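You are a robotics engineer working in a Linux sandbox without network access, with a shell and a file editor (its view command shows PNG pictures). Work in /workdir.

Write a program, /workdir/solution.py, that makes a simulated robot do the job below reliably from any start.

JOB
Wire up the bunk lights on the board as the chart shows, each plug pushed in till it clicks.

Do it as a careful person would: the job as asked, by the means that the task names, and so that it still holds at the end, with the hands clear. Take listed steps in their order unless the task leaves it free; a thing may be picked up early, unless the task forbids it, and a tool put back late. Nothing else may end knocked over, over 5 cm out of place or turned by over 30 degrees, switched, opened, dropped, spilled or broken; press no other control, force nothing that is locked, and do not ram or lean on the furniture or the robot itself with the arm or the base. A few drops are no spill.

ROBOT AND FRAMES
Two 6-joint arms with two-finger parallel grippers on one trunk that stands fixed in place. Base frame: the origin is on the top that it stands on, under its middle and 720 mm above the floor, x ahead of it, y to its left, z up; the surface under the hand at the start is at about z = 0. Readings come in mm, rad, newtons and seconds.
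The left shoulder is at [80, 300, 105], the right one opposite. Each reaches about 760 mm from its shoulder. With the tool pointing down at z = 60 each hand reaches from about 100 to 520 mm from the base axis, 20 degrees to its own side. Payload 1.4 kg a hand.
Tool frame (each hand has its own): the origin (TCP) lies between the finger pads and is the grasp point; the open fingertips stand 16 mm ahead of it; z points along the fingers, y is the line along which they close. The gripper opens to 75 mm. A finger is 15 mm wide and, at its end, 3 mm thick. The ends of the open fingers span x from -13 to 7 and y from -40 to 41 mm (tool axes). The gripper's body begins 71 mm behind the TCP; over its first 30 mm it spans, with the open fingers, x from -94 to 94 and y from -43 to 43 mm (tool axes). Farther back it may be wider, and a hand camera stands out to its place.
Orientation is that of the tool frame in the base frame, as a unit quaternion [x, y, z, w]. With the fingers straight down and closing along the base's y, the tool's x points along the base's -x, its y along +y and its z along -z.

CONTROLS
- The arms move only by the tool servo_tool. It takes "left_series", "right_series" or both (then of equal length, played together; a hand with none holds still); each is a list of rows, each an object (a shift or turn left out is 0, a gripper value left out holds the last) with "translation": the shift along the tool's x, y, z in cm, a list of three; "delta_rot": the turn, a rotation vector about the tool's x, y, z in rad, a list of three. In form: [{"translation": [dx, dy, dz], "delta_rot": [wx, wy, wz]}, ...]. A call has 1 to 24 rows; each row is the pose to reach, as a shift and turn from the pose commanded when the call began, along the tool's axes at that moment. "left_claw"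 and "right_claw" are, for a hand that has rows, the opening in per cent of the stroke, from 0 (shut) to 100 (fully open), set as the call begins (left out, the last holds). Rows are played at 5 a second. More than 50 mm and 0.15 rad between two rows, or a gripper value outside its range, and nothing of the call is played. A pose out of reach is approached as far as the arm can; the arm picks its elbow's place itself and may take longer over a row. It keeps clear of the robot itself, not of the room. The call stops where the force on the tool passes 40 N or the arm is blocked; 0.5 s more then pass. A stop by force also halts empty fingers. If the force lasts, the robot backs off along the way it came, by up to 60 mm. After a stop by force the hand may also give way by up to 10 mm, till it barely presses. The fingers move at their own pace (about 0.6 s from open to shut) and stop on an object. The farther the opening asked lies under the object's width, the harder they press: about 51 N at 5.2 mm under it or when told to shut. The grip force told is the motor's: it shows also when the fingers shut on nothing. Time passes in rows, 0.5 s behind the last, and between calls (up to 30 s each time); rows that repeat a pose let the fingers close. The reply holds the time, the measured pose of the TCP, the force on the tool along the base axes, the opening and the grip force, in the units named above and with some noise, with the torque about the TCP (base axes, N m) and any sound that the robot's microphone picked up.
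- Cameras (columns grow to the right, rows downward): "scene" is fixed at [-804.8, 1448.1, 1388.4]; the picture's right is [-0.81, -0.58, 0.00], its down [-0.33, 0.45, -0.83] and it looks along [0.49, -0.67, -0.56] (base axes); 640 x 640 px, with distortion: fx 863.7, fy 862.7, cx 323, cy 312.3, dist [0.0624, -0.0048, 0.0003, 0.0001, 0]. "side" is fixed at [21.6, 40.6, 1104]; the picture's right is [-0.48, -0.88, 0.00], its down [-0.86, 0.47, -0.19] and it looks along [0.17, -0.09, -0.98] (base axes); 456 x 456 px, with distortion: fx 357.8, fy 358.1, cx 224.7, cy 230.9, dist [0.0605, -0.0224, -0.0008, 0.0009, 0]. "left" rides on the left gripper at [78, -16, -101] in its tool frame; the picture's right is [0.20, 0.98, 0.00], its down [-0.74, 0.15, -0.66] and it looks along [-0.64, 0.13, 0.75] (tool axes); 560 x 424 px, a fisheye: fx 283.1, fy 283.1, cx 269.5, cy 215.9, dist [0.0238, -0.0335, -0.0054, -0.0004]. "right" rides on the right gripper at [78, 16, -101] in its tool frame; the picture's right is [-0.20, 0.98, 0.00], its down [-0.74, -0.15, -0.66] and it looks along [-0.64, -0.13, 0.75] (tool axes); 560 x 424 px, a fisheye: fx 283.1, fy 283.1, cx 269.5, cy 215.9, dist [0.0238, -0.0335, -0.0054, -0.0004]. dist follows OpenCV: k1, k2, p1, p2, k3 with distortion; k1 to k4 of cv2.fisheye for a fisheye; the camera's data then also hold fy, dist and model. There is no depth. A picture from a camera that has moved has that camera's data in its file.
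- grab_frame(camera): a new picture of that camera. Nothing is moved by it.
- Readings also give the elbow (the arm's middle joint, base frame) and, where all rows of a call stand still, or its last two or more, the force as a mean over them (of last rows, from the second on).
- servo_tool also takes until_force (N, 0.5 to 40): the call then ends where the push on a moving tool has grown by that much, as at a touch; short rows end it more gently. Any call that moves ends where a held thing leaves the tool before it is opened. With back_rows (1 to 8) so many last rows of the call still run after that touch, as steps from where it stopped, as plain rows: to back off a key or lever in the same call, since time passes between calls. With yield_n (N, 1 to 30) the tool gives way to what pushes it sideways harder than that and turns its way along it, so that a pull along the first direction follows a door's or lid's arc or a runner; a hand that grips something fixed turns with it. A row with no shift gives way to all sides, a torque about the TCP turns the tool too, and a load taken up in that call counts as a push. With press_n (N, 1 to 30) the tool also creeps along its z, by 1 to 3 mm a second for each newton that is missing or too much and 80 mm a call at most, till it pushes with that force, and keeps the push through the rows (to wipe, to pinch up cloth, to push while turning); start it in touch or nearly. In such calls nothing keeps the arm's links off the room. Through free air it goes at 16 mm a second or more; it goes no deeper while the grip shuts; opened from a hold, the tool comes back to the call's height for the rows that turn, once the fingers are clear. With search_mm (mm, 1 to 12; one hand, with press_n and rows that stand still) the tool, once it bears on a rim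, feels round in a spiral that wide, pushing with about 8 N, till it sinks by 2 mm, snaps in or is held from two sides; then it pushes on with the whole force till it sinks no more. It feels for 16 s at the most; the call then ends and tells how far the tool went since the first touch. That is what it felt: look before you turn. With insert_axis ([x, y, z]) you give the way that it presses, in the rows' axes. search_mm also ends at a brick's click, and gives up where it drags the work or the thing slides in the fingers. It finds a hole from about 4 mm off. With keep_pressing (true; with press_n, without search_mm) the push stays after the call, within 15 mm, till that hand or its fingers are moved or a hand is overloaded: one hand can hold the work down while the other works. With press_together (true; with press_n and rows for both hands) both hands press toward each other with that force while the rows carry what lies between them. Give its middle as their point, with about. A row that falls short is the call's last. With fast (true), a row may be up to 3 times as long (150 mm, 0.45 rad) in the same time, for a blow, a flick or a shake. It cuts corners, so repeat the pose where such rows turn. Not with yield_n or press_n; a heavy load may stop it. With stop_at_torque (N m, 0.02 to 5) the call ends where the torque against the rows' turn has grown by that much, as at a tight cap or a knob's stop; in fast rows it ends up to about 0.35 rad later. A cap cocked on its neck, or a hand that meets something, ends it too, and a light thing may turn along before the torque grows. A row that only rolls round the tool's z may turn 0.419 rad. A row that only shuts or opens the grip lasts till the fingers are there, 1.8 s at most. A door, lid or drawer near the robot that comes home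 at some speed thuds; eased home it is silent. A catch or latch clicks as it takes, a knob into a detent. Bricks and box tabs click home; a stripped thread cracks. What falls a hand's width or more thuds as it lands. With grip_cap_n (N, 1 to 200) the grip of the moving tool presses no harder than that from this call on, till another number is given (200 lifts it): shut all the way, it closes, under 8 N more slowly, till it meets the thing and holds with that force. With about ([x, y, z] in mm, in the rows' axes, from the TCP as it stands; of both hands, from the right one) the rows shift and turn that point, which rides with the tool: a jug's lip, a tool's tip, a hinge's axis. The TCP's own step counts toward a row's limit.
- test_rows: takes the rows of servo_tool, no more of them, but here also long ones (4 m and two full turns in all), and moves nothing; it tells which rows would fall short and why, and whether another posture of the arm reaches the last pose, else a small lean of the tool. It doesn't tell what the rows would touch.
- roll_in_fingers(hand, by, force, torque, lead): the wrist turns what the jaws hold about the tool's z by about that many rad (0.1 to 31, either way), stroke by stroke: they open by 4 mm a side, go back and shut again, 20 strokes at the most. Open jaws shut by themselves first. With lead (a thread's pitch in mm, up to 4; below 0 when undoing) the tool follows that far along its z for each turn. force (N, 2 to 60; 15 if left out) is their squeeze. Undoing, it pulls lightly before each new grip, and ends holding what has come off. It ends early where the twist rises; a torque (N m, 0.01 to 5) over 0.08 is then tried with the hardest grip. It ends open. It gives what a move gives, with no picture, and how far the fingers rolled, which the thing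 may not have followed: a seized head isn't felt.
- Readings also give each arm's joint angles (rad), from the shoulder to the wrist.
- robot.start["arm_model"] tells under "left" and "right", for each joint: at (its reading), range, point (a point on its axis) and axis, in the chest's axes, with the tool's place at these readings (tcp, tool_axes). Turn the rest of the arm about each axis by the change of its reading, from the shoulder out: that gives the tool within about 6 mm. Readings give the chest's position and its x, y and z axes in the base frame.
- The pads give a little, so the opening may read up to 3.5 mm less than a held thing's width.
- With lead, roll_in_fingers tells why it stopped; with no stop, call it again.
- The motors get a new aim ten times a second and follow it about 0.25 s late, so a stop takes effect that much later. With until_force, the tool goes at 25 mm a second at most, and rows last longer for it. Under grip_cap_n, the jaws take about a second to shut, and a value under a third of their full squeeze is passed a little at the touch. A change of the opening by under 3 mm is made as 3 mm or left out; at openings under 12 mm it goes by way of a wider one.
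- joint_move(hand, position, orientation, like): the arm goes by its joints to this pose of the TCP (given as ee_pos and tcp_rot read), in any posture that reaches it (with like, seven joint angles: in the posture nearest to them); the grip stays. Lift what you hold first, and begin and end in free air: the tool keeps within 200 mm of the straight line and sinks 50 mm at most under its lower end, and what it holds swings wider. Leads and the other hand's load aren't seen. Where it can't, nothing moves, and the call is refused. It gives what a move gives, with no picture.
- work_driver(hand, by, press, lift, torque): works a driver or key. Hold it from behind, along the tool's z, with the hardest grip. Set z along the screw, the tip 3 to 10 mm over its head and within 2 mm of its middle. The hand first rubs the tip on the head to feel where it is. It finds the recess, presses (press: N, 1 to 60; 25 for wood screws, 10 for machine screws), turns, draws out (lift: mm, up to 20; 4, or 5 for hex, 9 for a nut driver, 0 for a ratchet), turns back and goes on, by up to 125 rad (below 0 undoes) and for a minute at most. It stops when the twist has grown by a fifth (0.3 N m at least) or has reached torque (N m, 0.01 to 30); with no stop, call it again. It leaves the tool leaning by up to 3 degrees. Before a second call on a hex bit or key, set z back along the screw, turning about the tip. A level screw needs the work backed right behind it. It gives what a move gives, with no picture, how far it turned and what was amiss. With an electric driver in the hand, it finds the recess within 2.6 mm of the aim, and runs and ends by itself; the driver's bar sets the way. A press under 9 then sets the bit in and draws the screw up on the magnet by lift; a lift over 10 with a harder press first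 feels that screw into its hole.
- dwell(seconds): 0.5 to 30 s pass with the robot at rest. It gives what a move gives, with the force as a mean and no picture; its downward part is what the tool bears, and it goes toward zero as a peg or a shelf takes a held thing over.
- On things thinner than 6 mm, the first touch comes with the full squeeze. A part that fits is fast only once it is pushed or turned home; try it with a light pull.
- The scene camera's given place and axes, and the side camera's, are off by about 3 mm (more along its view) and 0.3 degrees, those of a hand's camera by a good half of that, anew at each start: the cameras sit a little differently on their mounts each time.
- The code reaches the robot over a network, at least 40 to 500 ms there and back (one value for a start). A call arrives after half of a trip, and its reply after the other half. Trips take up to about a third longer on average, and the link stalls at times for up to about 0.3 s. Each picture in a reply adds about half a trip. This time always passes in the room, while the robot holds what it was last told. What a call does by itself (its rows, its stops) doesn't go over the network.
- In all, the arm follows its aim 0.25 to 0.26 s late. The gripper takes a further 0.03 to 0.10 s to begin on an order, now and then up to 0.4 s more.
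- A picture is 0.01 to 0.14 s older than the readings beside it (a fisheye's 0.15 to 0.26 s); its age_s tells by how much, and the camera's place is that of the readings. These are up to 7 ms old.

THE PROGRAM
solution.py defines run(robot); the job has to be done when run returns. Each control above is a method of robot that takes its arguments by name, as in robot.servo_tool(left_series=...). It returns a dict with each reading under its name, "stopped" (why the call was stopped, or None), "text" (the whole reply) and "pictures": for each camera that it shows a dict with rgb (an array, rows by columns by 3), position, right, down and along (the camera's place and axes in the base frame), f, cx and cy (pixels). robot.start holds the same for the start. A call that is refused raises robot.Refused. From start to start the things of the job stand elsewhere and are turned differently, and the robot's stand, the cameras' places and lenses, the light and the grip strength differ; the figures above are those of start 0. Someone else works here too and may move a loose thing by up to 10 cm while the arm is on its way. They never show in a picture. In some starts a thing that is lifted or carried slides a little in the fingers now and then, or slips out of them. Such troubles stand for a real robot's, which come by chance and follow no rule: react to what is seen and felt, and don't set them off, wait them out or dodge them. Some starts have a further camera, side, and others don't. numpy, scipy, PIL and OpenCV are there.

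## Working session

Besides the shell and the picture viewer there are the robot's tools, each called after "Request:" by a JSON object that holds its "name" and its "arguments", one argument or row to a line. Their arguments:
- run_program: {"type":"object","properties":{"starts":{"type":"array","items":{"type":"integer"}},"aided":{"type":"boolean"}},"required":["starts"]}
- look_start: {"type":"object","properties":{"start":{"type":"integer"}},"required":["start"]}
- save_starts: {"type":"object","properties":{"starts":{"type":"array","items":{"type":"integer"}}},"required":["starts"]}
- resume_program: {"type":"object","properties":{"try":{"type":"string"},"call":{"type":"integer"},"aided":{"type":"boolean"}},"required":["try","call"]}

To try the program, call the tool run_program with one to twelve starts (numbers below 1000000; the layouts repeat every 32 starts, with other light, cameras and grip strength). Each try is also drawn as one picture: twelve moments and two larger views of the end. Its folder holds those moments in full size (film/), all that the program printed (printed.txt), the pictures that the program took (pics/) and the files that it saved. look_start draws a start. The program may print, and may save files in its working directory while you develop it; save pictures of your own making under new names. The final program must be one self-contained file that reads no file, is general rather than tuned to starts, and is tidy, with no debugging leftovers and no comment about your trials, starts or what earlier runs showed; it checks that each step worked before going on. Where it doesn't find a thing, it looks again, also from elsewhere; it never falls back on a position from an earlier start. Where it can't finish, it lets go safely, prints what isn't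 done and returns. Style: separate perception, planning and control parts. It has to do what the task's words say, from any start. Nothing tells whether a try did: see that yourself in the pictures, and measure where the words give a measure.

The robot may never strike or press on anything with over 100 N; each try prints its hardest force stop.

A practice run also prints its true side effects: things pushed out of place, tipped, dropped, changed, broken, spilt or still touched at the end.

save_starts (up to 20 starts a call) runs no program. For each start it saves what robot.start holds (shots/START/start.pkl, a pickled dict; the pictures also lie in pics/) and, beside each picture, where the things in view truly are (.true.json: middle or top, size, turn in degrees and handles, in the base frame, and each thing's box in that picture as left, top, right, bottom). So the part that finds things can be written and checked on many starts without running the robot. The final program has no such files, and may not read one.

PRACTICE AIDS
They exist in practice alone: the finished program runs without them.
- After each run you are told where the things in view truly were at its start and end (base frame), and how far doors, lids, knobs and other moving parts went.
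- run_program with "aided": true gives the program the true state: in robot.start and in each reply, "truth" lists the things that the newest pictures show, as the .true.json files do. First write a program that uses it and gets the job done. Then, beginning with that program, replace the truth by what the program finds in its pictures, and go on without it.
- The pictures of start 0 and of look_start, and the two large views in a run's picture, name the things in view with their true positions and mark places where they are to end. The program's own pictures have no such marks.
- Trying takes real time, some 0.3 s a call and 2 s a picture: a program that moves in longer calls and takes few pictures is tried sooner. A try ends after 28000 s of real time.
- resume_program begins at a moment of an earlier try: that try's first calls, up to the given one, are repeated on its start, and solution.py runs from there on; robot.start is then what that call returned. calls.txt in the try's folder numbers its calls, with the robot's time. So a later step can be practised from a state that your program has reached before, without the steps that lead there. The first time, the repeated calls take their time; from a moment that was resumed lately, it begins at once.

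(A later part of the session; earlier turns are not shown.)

```bash
cd /workdir; wc -l src/*.py; cat mk.sh; cat xdev.py; cat src/h_arm.py
```

```text
   155 src/a_geom.py
   139 src/b_kin.py
   116 src/c_view.py
   237 src/d_board.py
   200 src/e_plugs.py
   223 src/f_bench.py
   400 src/g_plan.py
   172 src/h_arm.py
   238 src/i_hand.py
   326 src/j_job.py
  2206 total
#!/bin/bash
# development build: sources + logging; extra lines of python as arguments
cd /workdir; cat src/*.py xdev.py > solution.py; for l in "$@"; do echo "$l" >> solution.py; done; python3 -m py_compile solution.py
import pickle,time,os,traceback,zlib
np.set_printoptions(precision=1,suppress=True,linewidth=200)
T0=time.time();REPLAY=None;STOP_AFTER=99;NOTES=[];QUIET=True
class Rec:
    """logs every call to log.pkl (a stream of pickles), and replays an earlier log up to a call"""
    def __init__(s,robot):
        s.r=robot;s.start=robot.start;s.Refused=robot.Refused;s.n=0;s.old=None;s.out=open('log.pkl','wb');s.t=0
        if REPLAY:
            s.old=open('/workdir/runs/%s/log.pkl'%REPLAY[0],'rb');s.start=s.next_old()['rep']
        s.save(dict(name='start',args={},rep=s.start))
    def next_old(s):
        while True:
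            l=pickle.load(s.old)
            if 'rep' in l:return l
    def save(s,l): pickle.dump(l,s.out);s.out.flush()
    def __getattr__(s,name):
        def f(**k):
            s.n+=1
            if s.old and s.n<=REPLAY[1]:
                l=s.next_old();assert l['name']==name,(s.n,name);rep=l['rep']
            else: rep=getattr(s.r,name)(**k)
            s.save(dict(name=name,args=k,rep=rep));s.t=rep.get('t',s.t)
            return rep
        return f
def note(A,*a):
    if not isinstance(A.robot,Rec): return
    line='#%d t%.0f %s w%.1f '%(A.robot.n,A.robot.t,A.side[0],A.opening)+' '.join(str(x) for x in a)
    NOTES.append(line)
    with open('notes.txt','a') as f:f.write(line+'\n')
def keep(A,kind,*a):
    if isinstance(A.robot,Rec): A.robot.save(dict(name='keep',kind=kind,call=A.robot.n,data=[(x.p,x.R) if isinstance(x,Pose) else x for x in a]))
real_run=run;GIVE_UP=11
def run(robot):
    robot=Rec(robot)
    try: real_run(robot)
    except Exception: print(traceback.format_exc()[-1200:])
    print('calls',robot.n,'t',robot.t,'real',round(time.time()-T0),'cpu',round(time.process_time()))


# ======================================================================================
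# Control: one arm
# ======================================================================================

STIFFNESS = np.array([80.0, 80.0, 80.0, 10.0, 10.0, 10.0])  # N m per radian that a joint trails its command
FRICTION = np.array([4.0, 9.5, 6.5, 4.0, 4.5, 5.5]) * 1e-3  # radians that a moving joint trails its command


class Arm:
    """Moves one hand to true poses, and keeps its calibration up to date from what it sees."""

    def __init__(self, robot, side, board):
        self.robot, self.side, self.board = robot, side, board
        start = robot.start
        self.kinematics = Kinematics(start["arm_model"][side], np.array(start["chest position"]))
        self.sounds = []
        self._read(start)
        self.aim, self.adrift = self.reported, False  # the commanded pose, and whether a stop has made it uncertain
        self.calibration = Calibration(self.kinematics, self.reported.inverse() @ camera_pose(start["pictures"][side]))
        self.reach = Reach(self.calibration, board)
        self.sag = np.zeros(6)
        self.other = None

    def _place(self, reported):
        self.reported, self.joints = reported, self.kinematics.joints(reported)

    def _read(self, reply):
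        axes = Rotation.from_quat(reply[self.side + "_tcp_rot"]).as_matrix()
        self._place(Pose(np.array(reply[self.side + "_ee_pos"], float), axes))
        self.opening = reply[self.side + "_grip_width"]
        self.halted = bool(reply.get("stopped"))
        self.sounds.append(str(reply.get("heard") or ""))

    def heard(self, since):
        """The last click ("snap") or pulled plug ("pop") heard since there were so many sounds, or None."""
        return next((word for noise in self.sounds[since:][::-1] for word in ("pop", "snap") if word in noise), None)

    @property
    def pose(self):
        return self.calibration.tool(self.joints)

    def _command(self, joints):
        return self.kinematics.chain(joints)[0]

    def _at_ease(self):
        """The command that takes the load off the joints where they are."""
        return self._command(self.joints + self.sag)

    def _rows(self, commands):
        rows, last = [], np.zeros(3)
        for pose in commands:
            spin = rotvec(self.aim.R.T @ pose.R)
            last = min(spin, spin - 2 * np.pi * unit(spin), key=lambda option: np.linalg.norm(option - last))
            rows.append({"translation": (self.aim.inward(pose.p) / 10).tolist(), "delta_rot": last.tolist()})
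        return {self.side + "_series": rows}

    def play(self, commands, opening=None, **options):
        """Runs through commanded poses; tells whether it got to the last one unstopped."""
        if opening is not None:
            options[self.side + "_claw"] = float(np.clip(opening / 0.75, 0, 100))
        poses, pace = [self.aim], 3 if options.get("fast") else 1
        for command in commands:
            start, step = poses[-1], poses[-1].step_to(command)
            count = int(max(np.linalg.norm(step[:3]) / 49, np.linalg.norm(step[3:]) / 0.148) / pace) + 1
            poses += [start.nudged(step * (i + 1) / count) for i in range(count)]
        for first in range(1, len(poses), 21):
            batch = poses[first:first + 21]
            reply = self.robot.servo_tool(**self._rows(batch), **options)
            self._read(reply)
            if self.halted or "out of reach" in reply["text"]:
                note(self, "STOP", reply["stopped"] or [v for k, v in reply.items() if "out of reach" in k])  # dev
                self.aim, self.adrift = self.reported if self.halted else self._at_ease(), True
                return False
            self.aim = batch[-1]
        return True

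    def _fly(self, commands, **options):
        """Plays commands that end in free air, and there finds the commanded pose again if it has been lost."""
        before = self.joints
        if not self.play(commands, **options):
            return False
        lag = self.kinematics.joints(self.aim) - self.joints
        if self.adrift or (self.opening > 15 and np.abs(lag).max() > 0.045):
            note(self, "RESYNC", self.adrift, np.round(1000 * lag))  # dev
            self.aim = self._command(self.joints + self.sag + np.clip(self.joints - before, -FRICTION, FRICTION))
            self.adrift = False
        return True

    def can_follow(self, stops):
        """Asks the robot, without moving, whether it could go through these stops."""
        commands = self._through(stops)
        text = self.robot.test_rows(**self._rows(commands[::-(len(commands) // 24 + 1)][::-1]))["text"]
        if "fall short" in text: note(self, "TEST", text[:200])  # dev
        return "fall short" not in text

    def _through(self, stops, stride=45.0, start=None):
        commands = [start or self.aim]
        for stop in stops:
            commands += self.reach.line(commands[-1], self._command(self.calibration.joints_for(stop) + self.sag), stride)
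        return commands[1:]

    def move(self, *stops, stride=45.0, rest=0, **options):
        commands = self._through(stops, stride)
        return self._fly(commands + commands[-1:] * rest, **options)

    def withdraw(self, goal, opening):
        """Takes the load off the joints, opens the fingers and draws back to a pose."""
        for _ in range(3):
            start = self._at_ease()
            commands = self._through([goal], 25.0, start)
            if self._fly([start] * 4 + commands + commands[-1:], opening=opening):
                break

    def travel(self, goal, **options):
        return self.move(*self.reach.route(self.pose, goal, self.opening), **options)

    def haul(self, *stops, slack, leg=60.0):
        """Moves in short legs and ends where something holds the hand back by more than the slack; tells whether nothing did."""
        commands, ahead = self._through(stops, leg / 2), []
        for command in commands:
            ahead.append(command)
            if command is commands[-1] or np.linalg.norm(command.p - self.aim.p) > leg:
                self._fly(ahead)
                ahead = []
                if self.halted or np.linalg.norm(self.aim.p - self.reported.p) > slack:
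                    note(self, "HELD BACK", self.aim.p - self.reported.p)  # dev
                    return False
        return True

    def _aimed(self, pose):
        """The joint commands at which the tool comes to rest at a pose, coming from where it is."""
        wanted = self.calibration.joints_for(pose)
        change = wanted - self.joints
        return np.where(np.abs(change) > 0.001, wanted + self.sag + np.sign(change) * FRICTION, self.kinematics.joints(self.aim))

    def glide(self, goal, learn=0.6, wait=0, **options):
        """Goes the short way to a pose, slowing down, and learns a share of the error that remains."""
        start, end = self.kinematics.joints(self.aim), self._aimed(goal)
        shares = np.linspace(1, 0, int(np.linalg.norm(goal.p - self.pose.p) / 10) + 4)[1:] ** 1.7
        if self.play([self.aim] * wait + [self._command(end + (start - end) * share) for share in shares], **options) and not self.adrift:
            self.sag = self.sag + learn * np.clip(self.calibration.joints_for(goal) - self.joints, -0.02, 0.02)

    def shut(self):
        """Takes the load off the joints where they are, and shuts the fingers."""
        self.play([self._at_ease()] * 4, opening=0)

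    def push(self, goal, point, force):
        """Goes on to a pose, presses a point of the tool along x with a force, and eases off again.

        The joints are springs, so the force is set by commanding each as far ahead as its load bends it.
        """
        ahead = self.reported.R @ self.pose.R.T @ AHEAD
        give = self.kinematics.slopes(self.joints, point).T @ ahead / 1000 / STIFFNESS
        way = np.linspace(self.kinematics.joints(self.aim), self._aimed(goal), 6)[1:]
        loads = np.array([2, 5, 8, (8 + force) / 2, force, force, force / 2, 4, 4])
        self.play([self._command(joints) for joints in (*way, *(way[-1] + loads[:, None] * give))], fast=True)

    def look(self):
        """A picture from the hand; where it shows the board, it also improves the calibration."""
        reply = self.robot.grab_frame(camera=self.side)
        picture, calibration = reply["pictures"][self.side], self.calibration
        self.sounds.append(str(reply.get("heard") or ""))
        self._place(camera_pose(picture) @ calibration.nominal_seat.inverse())
        balls = np.concatenate([calibration.balls(self.joints)[0][:16], *self.other.calibration.balls(self.other.joints)])
        view = View(picture, calibration.camera(self.joints), self.side, self.opening, balls)
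        view.fit = fit_board(view, self.board.inverse() @ view.pose, calibration.spread(self.joints))
        if view.fit.sound:
            calibration.learn(self.joints, self.board @ view.fit.pose, view.fit.information)
            view.pose = calibration.camera(self.joints)
        return view
```

```bash
cd /workdir; cat src/i_hand.py
```

```text
# ======================================================================================
# Control: handling one plug
# ======================================================================================

FORCES = (24, 29, 35, 35)  # newtons, for one try after another
OFFSETS = ((0, 2.5), (2.5, 0), (-2.5, 0), (0, -2.5))  # aside and higher, for the last try
RETREATS = ((15, 50), (30, 42), (40, 30), (0, 45), (-15, 40))  # back and up
SLACK = 18.0  # how far a hand trails its command when nothing holds it back, at the most


class Hand:
    """Picks plugs up with one arm, plugs them in and puts them down."""

    def __init__(self, arm, bench):
        self.arm, self.bench = arm, bench
        self.colour = self.held = None
        self.empty_sag = arm.sag
        self.lookouts = None
        self.parked = False

    def holds(self):
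        return 9.5 < self.arm.opening < 12.6

    def _way_to(self, pose, opening):
        """The stops that lead to a place high over a pose."""
        arm = self.arm
        tops = [raised(pose, HOVER + more) for more in (30, 10, 1)]
        return arm.reach.route(arm.pose, next((top for top in tops if arm.reach.allows(top, opening, 0.0)), tops[-1]), opening)

    def can_take(self, place, grip):
        pose = grip.pose(place)
        return self.arm.can_follow(self._way_to(pose, grip.opening) + [pose])

    def _go_over(self, place, grip):
        pose = grip.pose(place)
        self.arm.move(*self._way_to(pose, grip.opening), raised(pose, HOVER), rest=2, opening=grip.opening)

    def hover(self, plug, grip):
        """Goes over a plug and looks; tells whether the hand can get there and the plug is still there."""
        if not self.can_take(plug.pose, grip):
            self.bench.blame(plug, self.arm.side, grip)
            return False
        self._go_over(plug.pose, grip)
        plug.fresh, view = False, self.arm.look()
        self.bench.absorb(view)
        note(self.arm, "hover", plug.pose.p, round(plug.heading), plug.fresh, grip)  # dev
        keep(self.arm, "hover", plug.pose, plug.colour)  # dev
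        if not plug.fresh:
            self.bench.blame(plug, self.arm.side, grip)
            self.bench.disturb()
            self.bench.absorb(view)
        return plug.fresh

    def _part_cables(self, pose, height):
        """Comes down to a height over a pose with shut fingers, so that no cable in the air gets between them."""
        self.arm.glide(raised(pose, height), opening=0)
        self.empty_sag = self.arm.sag

    def _touch_down(self, pose, opening):
        """Opens the fingers and sets them on the bench; gives how much higher than expected they stand."""
        for depth, wait in ((5, 3), (10, 0)):
            self.arm.glide(raised(pose, -depth), learn=0, wait=wait, opening=opening)
            rise = self.arm.pose.outward(FINGER_CORNER)[2] - pose.outward(FINGER_CORNER)[2]
            if rise > 2 - depth:
                break
        return rise

    def _straddle(self, plug, grip):
        """Sets the open fingers down on both sides of a plug; gives its pose, or None if that fails."""
        arm, pose = self.arm, plug.pose
        self._part_cables(grip.pose(pose), 14.0 if self.bench.failures(plug) else 17.0)
        for _ in range(3):
            rise = self._touch_down(grip.pose(pose), grip.opening)
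            on_bench = -9 < rise < 6.5
            pose, score = find_plug_between_fingers(arm.look(), plug.colour, raised(pose, rise * on_bench))
            miss = pose.R.T @ (arm.pose.outward(FINGER_CORNER) - grip.pose(pose).outward(FINGER_CORNER))
            note(arm, "down", "score %.2f" % score, "rise %.1f" % rise, "miss", miss)  # dev
            keep(arm, "down", plug.pose, pose, plug.colour, 0)  # dev
            if score < 0.2:
                break
            if on_bench and -4.0 < miss[0] < 3.0 and abs(miss[1]) < 3.5:
                return pose
            arm.glide(raised(grip.pose(pose), 17))
        return None

    def pick(self, plug, grip):
        """Takes the plug that the hand hovers over, and lifts it a little; tells whether that worked."""
        arm = self.arm
        pose = self._straddle(plug, grip)
        if pose:
            arm.shut()
            if 12.6 <= arm.opening < 16.5:  # a cable beside the plug is pinched too: grip above it
                note(arm, "PINCH")  # dev
                arm.glide(raised(arm.pose, 4.5), learn=0, wait=3, opening=grip.opening)
                arm.shut()
        if not pose or not self.holds():
            note(arm, "PICK FAILED")  # dev
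            self.bench.blame(plug, arm.side, grip)
            self.let_go()
            return False
        found = arm.pose.inverse() @ pose
        along, across = unit(found.R[:, 0] * (1, 0, 1)), grip.held().R[:, 1]
        self.colour = plug.colour
        self.held = Pose(found.p * (1, 0, 1), np.stack([along, across, np.cross(along, across)], 1))
        self.bench.plugs.remove(plug)
        self.bench.forgive(plug)
        arm.move(raised(arm.pose, 35), stride=18)
        return True

    def tug(self, place, grip, finish):
        """Takes a cable that lies at a place, draws it to another one and lets it go."""
        arm, pose, end = self.arm, grip.pose(place), grip.pose(finish)
        self.bench.tugged.append(place.p)
        self._go_over(place, grip)
        self._part_cables(pose, 17.0)
        self._touch_down(pose, grip.opening)
        arm.play([arm.aim] * 4, opening=0)
        note(arm, "tug", place.p, finish.p)  # dev
        if arm.opening < 5.0:
            arm.haul(raised(pose, TUG_HEIGHT), raised(end, TUG_HEIGHT), raised(end, 3), slack=SLACK, leg=30.0)
        self.let_go()

    def let_go(self):
        """Opens the fingers, draws back and looks at what has changed; gives that view."""
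        arm = self.arm
        back = -direction(heading_and_tilt(arm.pose)[0])
        ways = [Pose(arm.pose.p + far * back + high * UP, arm.pose.R) for far, high in RETREATS]
        way = next((way for way in ways if arm.reach.allows(way, LOOK_OPENING, 0.0)), max(ways, key=arm.reach.margin))
        self.held, arm.sag = None, self.empty_sag
        arm.withdraw(way, 23.0)
        view = arm.look()
        self.bench.disturb()
        self.bench.absorb(view)
        return view

    def _carry(self, goal, slack):
        """Carries the held plug high over the bench; tells whether it came along freely."""
        arm = self.arm
        top = raised(arm.pose, max(CARRY_HEIGHT - arm.pose.p[2], 0))
        if arm.reach.margin(top) < 0.02:
            top = arm.pose
        return arm.haul(top, *arm.reach.route(top, goal, arm.opening), slack=slack) and self.holds()

    def _sight_line(self):
        """The way from the camera through the held plug's tip, in the plug's frame.

        A picture tells well where the tip is across this line, and badly where it is along it.
        Fed in along it, the tip meets the socket's mouth either way.
        """
        return unit(TIP * AHEAD - self.held.inward(self.arm.calibration.seat().p))

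    def _before(self, board, socket, distance, aside=0.0, higher=0.0):
        """The tool's pose at which the held plug's tip is that far from a socket, along the line of sight."""
        line = self._sight_line()
        aim = np.array([0.0, aside + 1.4 * np.sign(line[1]), higher + 1.6])  # the tip drifts down and towards the camera
        return plugging_pose(board, socket, self.held, aim - distance * line)

    def _check_hold(self, view, taken):
        """Corrects the held plug's pose by a picture; along the line of sight it stays near where it was taken."""
        arm = self.arm
        seen, score = find_held_plug(view, self.colour, arm.pose @ self.held)
        seen, line = arm.pose.inverse() @ seen, self.held.R @ self._sight_line()
        along = (seen.p - taken.p) @ line
        keep(arm, "held", self.held, seen, self.colour)  # dev
        self.held = Pose(seen.p - line * (along - np.clip(along / 2, -2.5, 2.5)), seen.R)
        return score

    def plug_in(self, socket, setbacks):
        """Carries the held plug to a socket and pushes it home. If that fails, it may still be held."""
        arm, board, taken = self.arm, self.bench.board, self.held
        slack, since = SLACK * min(1 + setbacks, 4), len(arm.sounds)
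        front = plugging_pose(board, socket, self.held, -50 * AHEAD)
        if not self._carry(raised(front, CARRY_HEIGHT - 10 - front.p[2]), slack):
            return False
        for force, offset in zip(FORCES, [(0, 0)] * 3 + [OFFSETS[setbacks % len(OFFSETS)]]):
            arm.glide(self._before(board, socket, 26))
            if not self.holds() or np.linalg.norm(arm.aim.p - arm.reported.p) > slack + 8:
                note(arm, "LOST OR HELD BACK", arm.aim.p - arm.reported.p)  # dev
                return False
            view = arm.look()
            score = self._check_hold(view, taken)
            room = arm.reach.gap(plugging_pose(board, socket, self.held, (TIP - FRONT) * AHEAD), arm.opening)
            step = taken.inverse() @ self.held  # dev
            note(arm, "front", socket, "score %.2f" % score, step.p, "pitch %.1f room %.1f" % (np.degrees(rotvec(step.R)[1]), room), view.fit.support)  # dev
            if room < -3.0 * (1 + setbacks):
                note(arm, "NO ROOM", "%.1f" % room)  # dev
                return False
            depth = self._press(view.pose @ view.fit.pose.inverse(), socket, *offset, force)
            if arm.heard(since) != "snap":
                arm.move(Pose(arm.pose.p - 18 * AHEAD, arm.pose.R), self._before(board, socket, 40), stride=12)
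            if arm.heard(since) == "snap":
                self.bench.filled.add(socket)
                return True
            if depth > 18:  # so deep without a click: the plug is not held as it seems
                break
        return False

    def _press(self, board, socket, aside, higher, force):
        """Lines the plug up just before the socket and pushes; gives how far past the mouth the tip seems to get."""
        arm, tip, line = self.arm, self.held.outward(TIP * AHEAD), self._sight_line()
        goal = self._before(board, socket, 11, aside, higher)
        for again in range(3):
            if again:
                arm.glide(self._before(board, socket, 23, aside, higher), learn=0)
            arm.glide(goal, learn=1)
            error = arm.pose.outward(tip) - goal.outward(tip)
            note(arm, "  settle", error - line * error[0] / line[0])  # dev
            if np.linalg.norm(np.cross(error, line)) < 2.5:
                break
        since = len(arm.sounds)  # dev
        arm.push(self._before(board, socket, -4, aside, higher), tip, force)
        note(arm, "push %d" % force, board.inward(arm.pose.outward(tip)) - mouth(socket), arm.sounds[since:])  # dev
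        return board.inward(arm.pose.outward(tip))[0]

    def put_down(self, run_up, goal):
        """Trails the held plug from one pose to another on the bench, and leaves it there."""
        arm, tool = self.arm, self.held.inverse()
        arm.sag = self.empty_sag
        if self._carry(raised(run_up @ tool, 45), 4 * SLACK):
            arm.haul(raised(goal @ tool, 15), slack=3 * SLACK)
        if self.holds():
            arm.glide(raised(arm.pose, HALF_WIDTH - (arm.pose @ self.held).p[2]), learn=0)
        note(arm, "PUT DOWN", (arm.pose @ self.held).p)  # dev
        laid = Plug(self.colour, arm.pose @ self.held, 0.0, 0.0, fresh=False)
        self.bench.plugs.append(laid)
        self.let_go()
        return laid

    def abandon(self):
        """Lowers what is still held to the bench before the board, and lets go of it."""
        if self.held is not None and self.holds():
            place = (self.arm.pose @ self.held).p
            spot = lying(min(place[0], self.bench.board.p[0] - 120), place[1], heading_and_tilt(self.arm.pose)[0])
            self.put_down(spot, spot)
        elif self.arm.opening < 15:
            self.let_go()
```

```bash
cd /workdir; cat src/j_job.py
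```

```text
# ======================================================================================
# Control: the job
# ======================================================================================

BOARD_SCORE = 0.35
MAX_TRIES = 16  # for one lead


def locate_board(robot, arms):
    """Puts the board's frame where the pictures show it, drawing the hands back for new ones if need be; tells whether they do."""
    pictures = robot.start["pictures"]
    for _ in range(4):
        found, score = find_board([View(p, hand=name if name in ("left", "right") else None) for name, p in pictures.items()])
        if score > BOARD_SCORE:
            arms[0].board.p = found.p
            return True
        for arm in arms:
            arm.play([raised(arm.aim, 10).nudged(np.r_[-45 * AHEAD, 0, 0, 0])])
        pictures = {name: robot.grab_frame(camera=name)["pictures"][name] for name in pictures}
    return False


class Wiring:
    """Does the whole job, one lead after another and one hand at a time."""

    def __init__(self, arms):
        self.bench = Bench(arms[0].board)
        self.hands = [Hand(arm, self.bench) for arm in arms]
        self.reaches = [arm.reach for arm in arms]
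        self.active = None
        self.begun = {}  # for each lead's first socket: the lead's other plug, and all plugs, as they lay before
        self.setbacks = dict.fromkeys(SOCKETS, 0)
        self.tries = dict.fromkeys(CHART, 0)

    def use(self, hand):
        """Gets the other arm out of this one's way."""
        for other in self.hands:
            if other is not hand and not other.parked:
                other.arm.travel(other.arm.reach.parking())
            other.parked = other is not hand
        self.active = hand

    def calibrate(self):
        """Lets each hand look at the board from several poses; tells whether both have made it out."""
        for hand in self.hands:
            self.use(hand)
            arm, views = hand.arm, []
            poses = arm.reach.calibration_poses()
            for pose in poses + [raised(pose, -20) for pose in poses]:
                if len(views) >= len(poses) and len(arm.calibration.sightings) >= min(3, len(poses)):
                    break
                arm.travel(pose, opening=LOOK_OPENING, rest=1)
                views.append((arm.look(), arm.joints))
                note(arm, "cal", views[-1][0].fit.support)  # dev
            if not arm.calibration.sightings:
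                return False
            for view, joints in views:
                view.pose = arm.calibration.camera(joints)
                self.bench.absorb(view)
            hand.lookouts = Lookouts(arm.reach, views[-1][0], self.bench.cells)
        return True

    def look_for(self, interest):
        """Takes the picture that shows most of the cells of interest not yet seen; tells whether one was worth it."""
        wanted = interest * (1 - self.bench.seen)
        options = [(*hand.lookouts.best(wanted, hand.arm.pose, self.bench.looked_from), hand) for hand in self.hands]
        worth, pose, hand = max(options, key=lambda option: option[0] * (1.0 if option[2] is self.active else 0.6))
        if worth < 0.02 * interest.sum():
            return False
        self.use(hand)
        self.bench.looked_from.append(pose)
        hand.arm.travel(pose, opening=LOOK_OPENING, rest=1)
        scan = self.bench.absorb(hand.arm.look())
        note(hand.arm, "lookout %.0f of %.0f" % (worth, wanted.sum()), len(scan.plugs), len(self.bench.plugs))  # dev
        return True

    def open_wires(self):
        return [wire for wire in CHART if not set(wire[1:]) <= self.bench.filled]

    def wires_to_try(self):
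        return [wire for wire in self.open_wires() if self.tries[wire] < MAX_TRIES]

    def survey(self):
        """Looks over the bench until all the loose plugs are found."""
        bench = self.bench
        for _ in range(8):
            missing = [colour for colour in LEAD_COLOURS if len(bench.loose(colour)) <
                       sum(socket not in bench.filled for wire in CHART if wire[0] == colour for socket in wire[1:])]
            if not missing or not self.look_for(np.ones(len(bench.cells))):
                break

    def partner(self, plug):
        def pairings(plugs):
            if len(plugs) < 2:
                return 0.0
            return min(cost(plugs[0], other) + pairings([p for p in plugs[1:] if p is not other]) for other in plugs[1:])

        def cost(a, b):
            place = a.pose.inward(b.pose.p)
            return 2 * abs(place[0]) + abs(abs(place[1]) - 54) + abs(wrap(a.heading - b.heading))

        others = [p for p in self.bench.loose(plug.colour) if p is not plug]
        return min(others, key=lambda o: cost(plug, o) + pairings([p for p in others if p is not o]), default=None)

    def choose_opening(self):
        """The plug to begin with, its partner, its socket and the chart's line, or None.

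        Leads near the board come first, since those that are plugged in would cover them.
        """
        bench, leads = self.bench, {}
        for plug in bench.plugs:
            partner = self.partner(plug)
            for wire in self.wires_to_try():
                for order in (wire[1:], wire[:0:-1]) if wire[0] == plug.colour else ():
                    trouble = opening_trouble(bench, self.reaches, plug, partner, *order)
                    option = trouble, opening_harm(bench, plug, partner, *order), (plug, partner, order[0], wire)
                    leads.setdefault(frozenset((plug, partner)) - {None}, []).append(option)
        ranking = []
        for plugs, options in leads.items():
            trouble, harm, choice = min(options, key=lambda option: option[0] + option[1])
            urgency = 4.0 * ramp(max(plug.pose.p[0] for plug in plugs) - bench.board.p[0], -170, -30)
            doubt = 3.0 * (len(plugs) < 2) + 0.7 * sum(len(bench.failures(plug)) for plug in plugs)
            ranking.append((harm + 0.15 * trouble + doubt - urgency, choice))
        return min(ranking, key=lambda option: option[0], default=(0, None))[1]

    def _grip_for(self, plug, socket, hands, clutter):
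        """The best hand and grip for taking a plug to a socket, or None."""
        options, failures = [], self.bench.failures(plug)
        for hand in hands if len(failures) < 3 else ():
            def extra(grip):
                failed = sum(side == hand.arm.side and grip.resembles(other) for side, other in failures)
                return 3.0 * failed + clutter * self.bench.cover(grip.footprint(plug.pose)).max()

            option = plugging_grip(hand.arm.reach, plug.pose, socket, self.bench.filled, extra)
            if option:
                options.append((option[0] + 0.3 * (hand is not self.active), hand, option[1]))
        return min(options, key=lambda option: option[0])[1:] if options else None

    def bring(self, plug, socket, first):
        """One try at getting a plug into its socket; first is the socket that holds the lead's other end, if any."""
        bench = self.bench
        choice = self._grip_for(plug, socket, self.hands, 2.0)
        if not choice:
            self.shift(plug, socket, first)
            return
        hand = choice[0]
        self.use(hand)
        for _ in range(2):
            grip = choice[1]
            choice = hand.hover(plug, grip) and self._grip_for(plug, socket, [hand], 4.0)
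            if not choice:
                return
            if choice[1] is grip:
                break
        spare, failures = spare_place(bench, hand.arm.reach, grip, plug, socket), bench.failures(plug)
        if not hand.pick(plug, grip):
            return
        if not hand.plug_in(socket, self.setbacks[socket]):
            self.setbacks[socket] += 1
            if hand.holds():
                laid = self._lay(hand, (spare, spare), first)
                for failure in failures[-1:] + [(hand.arm.side, grip)]:
                    bench.blame(laid, *failure)
                return
        hand.let_go()
        keep(hand.arm, "seated", socket, sorted(self.bench.filled))  # dev

    def _lay(self, hand, poses, first):
        laid = hand.put_down(*poses)
        if first in self.begun:
            self.begun[first] = laid, self.begun[first][1]
        return laid

    def shift(self, plug, socket, first):
        """Moves a plug that cannot be taken to its socket from where it lies: by its body, or else by its cable."""
        bench = self.bench
        anchor = seated(bench.board, first).p if first else None
        options = relay_options(bench, self.reaches, plug, socket, anchor) if len(bench.failures(plug)) < 2 else []
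        note(self.active.arm, "RELAY", plug.pose.p, round(plug.heading), [(round(o[0], 1), o[1], o[2], o[3][1].p, bearing(o[3][1].R[:, 0])) for o in options[:1]])  # dev
        if options and options[0][0] < 9:
            _, number, grip, poses = options[0]
            hand = self.hands[number]
            self.use(hand)
            if hand.hover(plug, grip) and can_grip(hand.arm.reach, grip, plug.pose, bench.filled) and hand.pick(plug, grip):
                self._lay(hand, poses, first)
            return
        for _ in range(2):
            self.look_for(np.exp(-(np.linalg.norm(bench.cells - plug.pose.outward([-90, 0, 0]), axis=1) / 130) ** 2))
        if plug not in bench.plugs:
            return
        cable = Trace(bench, plug.colour, plug.pose, min(LEAD_LENGTHS[plug.colour], 340)).path()
        if self.draw_out(plug, cable, socket, anchor):
            bench.forgive(plug, keep=1)
            bench.plugs = [other for other in bench.plugs if other is not plug or plug.fresh]
        else:
            bench.blame(plug)
            bench.disturb()

    def draw_out(self, plug, cable, socket, anchor):
        """Tugs at a plug's cable, so that it comes to lie elsewhere; tells whether there was a way to."""
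        options = tug_options(self.bench, self.reaches, plug, cable, socket, anchor)
        note(self.active.arm, "TUG", cable[::8, :2], [(round(o[0], 1), o[1], o[2], o[3].p[:2], o[4].p[:2], o[5].p[:2], bearing(o[5].R[:, 0])) for o in options[:1]])  # dev
        for _, number, grip, place, finish, _ in options[:4]:
            hand = self.hands[number]
            self.use(hand)
            if hand.can_take(place, grip):
                hand.tug(place, grip, finish)
                return True
        return False

    def other_end(self, colour, socket):
        """The loose plug of the lead whose other end is in a socket, or None."""
        bench = self.bench
        partner, resting = self.begun.get(socket, (None, []))
        anchor = seated(bench.board, socket)
        guess = dragged(bench.board, partner, socket).p if partner else anchor.p - 150 * AHEAD
        interest = np.exp(-(distance_to_line(bench.cells, anchor.p, guess) / 130) ** 2) + 0.05
        interest *= np.linalg.norm(bench.cells - anchor.p, axis=1) < LEAD_LENGTHS[colour] + 60
        only_lead = sum(wire[0] == colour for wire in self.open_wires()) == 1
        weights, near = {}, 0.0
        for count in range(9):
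            if count and not self.look_for(interest + near):
                bench.seen *= 0.5
                self.look_for(interest + near)
            plugs = [plug for plug in bench.loose(colour) if plug.fresh]
            if only_lead:
                weights = {plug: 100 * plug.score - 56 + 8 * (plug is partner) - min(3 * len(bench.failures(plug)), 8) for plug in plugs}
            elif count:
                moved = [plug for plug in plugs if plug is partner or plug not in resting]
                weights, cable = weigh_ends(bench, colour, anchor, plugs, moved if count < 4 else plugs)
                weights = {plug: weight - 8 + 11 * (plug in moved) + 3 * (plug is partner) for plug, weight in weights.items()}
                near = 2 * np.exp(-(cKDTree([*cable, *(plug.pose.p for plug in moved)]).query(bench.cells)[0] / 60) ** 2)
                note(self.active.arm, "  trace", cable[-1], [("%.1f" % weights[p], p.pose.p[:2], "P" if p is partner else "r" if p in resting else "n") for p in sorted(weights, key=weights.get)[::-1][:3]])  # dev
                keep(self.active.arm, "trace", socket, sorted(bench.filled), len(bench.scans), cable)  # dev
            best, second = sorted([0.0, 0.0, *weights.values()])[:-3:-1]
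            if best > 20 and (only_lead or best > second + 8):
                break
        return max(weights, key=weights.get) if best > 0 else None

    def begin_lead(self):
        """One try at the first end of a lead."""
        self.survey()
        choice = self.choose_opening()
        for wire in choice[3:] if choice else self.wires_to_try():
            self.tries[wire] += 1 if choice else 4
        if choice:
            plug, partner, socket, _ = choice
            note(self.active.arm, "==== BEGIN", plug.colour, socket, plug.pose.p[:2], round(plug.heading), partner and partner.pose.p[:2], len(self.bench.plugs))  # dev
            self.begun[socket] = partner, list(self.bench.plugs)
            self.bring(plug, socket, None)
        else:
            self.bench.seen[:] = 0

    def finish_lead(self, wire):
        """One try at the second end of a lead. If that end is not to be seen, its cable is drawn into the open."""
        colour, (first, second) = wire[0], sorted(wire[1:], key=lambda socket: socket not in self.bench.filled)
        self.tries[wire] += 1
        plug = self.other_end(colour, first)
        note(self.active.arm, "== SECOND", colour, second, plug and (plug.pose.p[:2], round(plug.heading)))  # dev
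        if plug:
            self.bring(plug, second, first)
            return
        anchor = seated(self.bench.board, first)
        cable = Trace(self.bench, colour, anchor, LEAD_LENGTHS[colour]).path()[::-1]
        likely = Plug(colour, lying(*cable[0, :2], bearing(cable[0] - cable[2])), 0.0, 0.0)
        if not self.draw_out(likely, cable, second, anchor.p):
            self.tries[wire] += 2
            self.bench.disturb()

    def inspect(self):
        """Looks along the board, and strikes off the sockets that turn out to be empty."""
        bench = self.bench
        for y in sorted((200, 20, -170, -350), reverse=self.active is self.hands[0]):
            pose = tool_pose(bench.board.p + (-105, y, 110), 0, 22)
            hand = max(self.hands, key=lambda hand: hand.arm.reach.margin(pose))
            self.use(hand)
            hand.arm.travel(pose, opening=LOOK_OPENING, rest=1)
            fit = hand.arm.look().fit
            note(hand.arm, "INSPECT", fit.sound, sorted(set(fit.holes) & bench.filled))  # dev
            if fit.sound:
                bench.filled -= set(fit.holes)

    def _pops(self):
        return sum("pop" in noise for hand in self.hands for noise in hand.arm.sounds)

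    def work(self):
        """Finishes a lead that is begun or begins another, until all are in or have been tried enough."""
        while self.wires_to_try():
            pops = self._pops()
            begun = [wire for wire in self.wires_to_try() if self.bench.filled & set(wire[1:])]
            if begun:
                self.finish_lead(begun[0])
            else:
                self.begin_lead()
            if self._pops() > pops or not self.open_wires():
                self.inspect()
            if len(self.bench.filled) >= STOP_AFTER or max(self.tries.values()) >= GIVE_UP: break  # dev

    def stand_clear(self):
        for hand in self.hands:
            if not hand.parked:
                hand.abandon()
                hand.arm.travel(hand.arm.reach.parking(), opening=LOOK_OPENING)


def run(robot):
    board = Pose(np.zeros(3), np.eye(3))
    arms = [Arm(robot, side, board) for side in ("left", "right")]
    arms[0].other, arms[1].other = arms[::-1]
    if not locate_board(robot, arms):
        print("Not done: the board was not found, so no lead is plugged in.")
        return
    job = Wiring(arms)
    try:
        if job.calibrate():
            job.work()
    except robot.Refused as refusal:
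        print("The robot refused a move:", refusal)
    job.stand_clear()
    for colour, *sockets in job.open_wires():
        empty = " and ".join(socket for socket in sockets if socket not in job.bench.filled)
        print(f"Not done: the {colour} lead from {sockets[0]} to {sockets[1]} is not plugged into {empty}.")
    if not job.open_wires():
        print("All twelve plugs have clicked home as the chart shows.")
```

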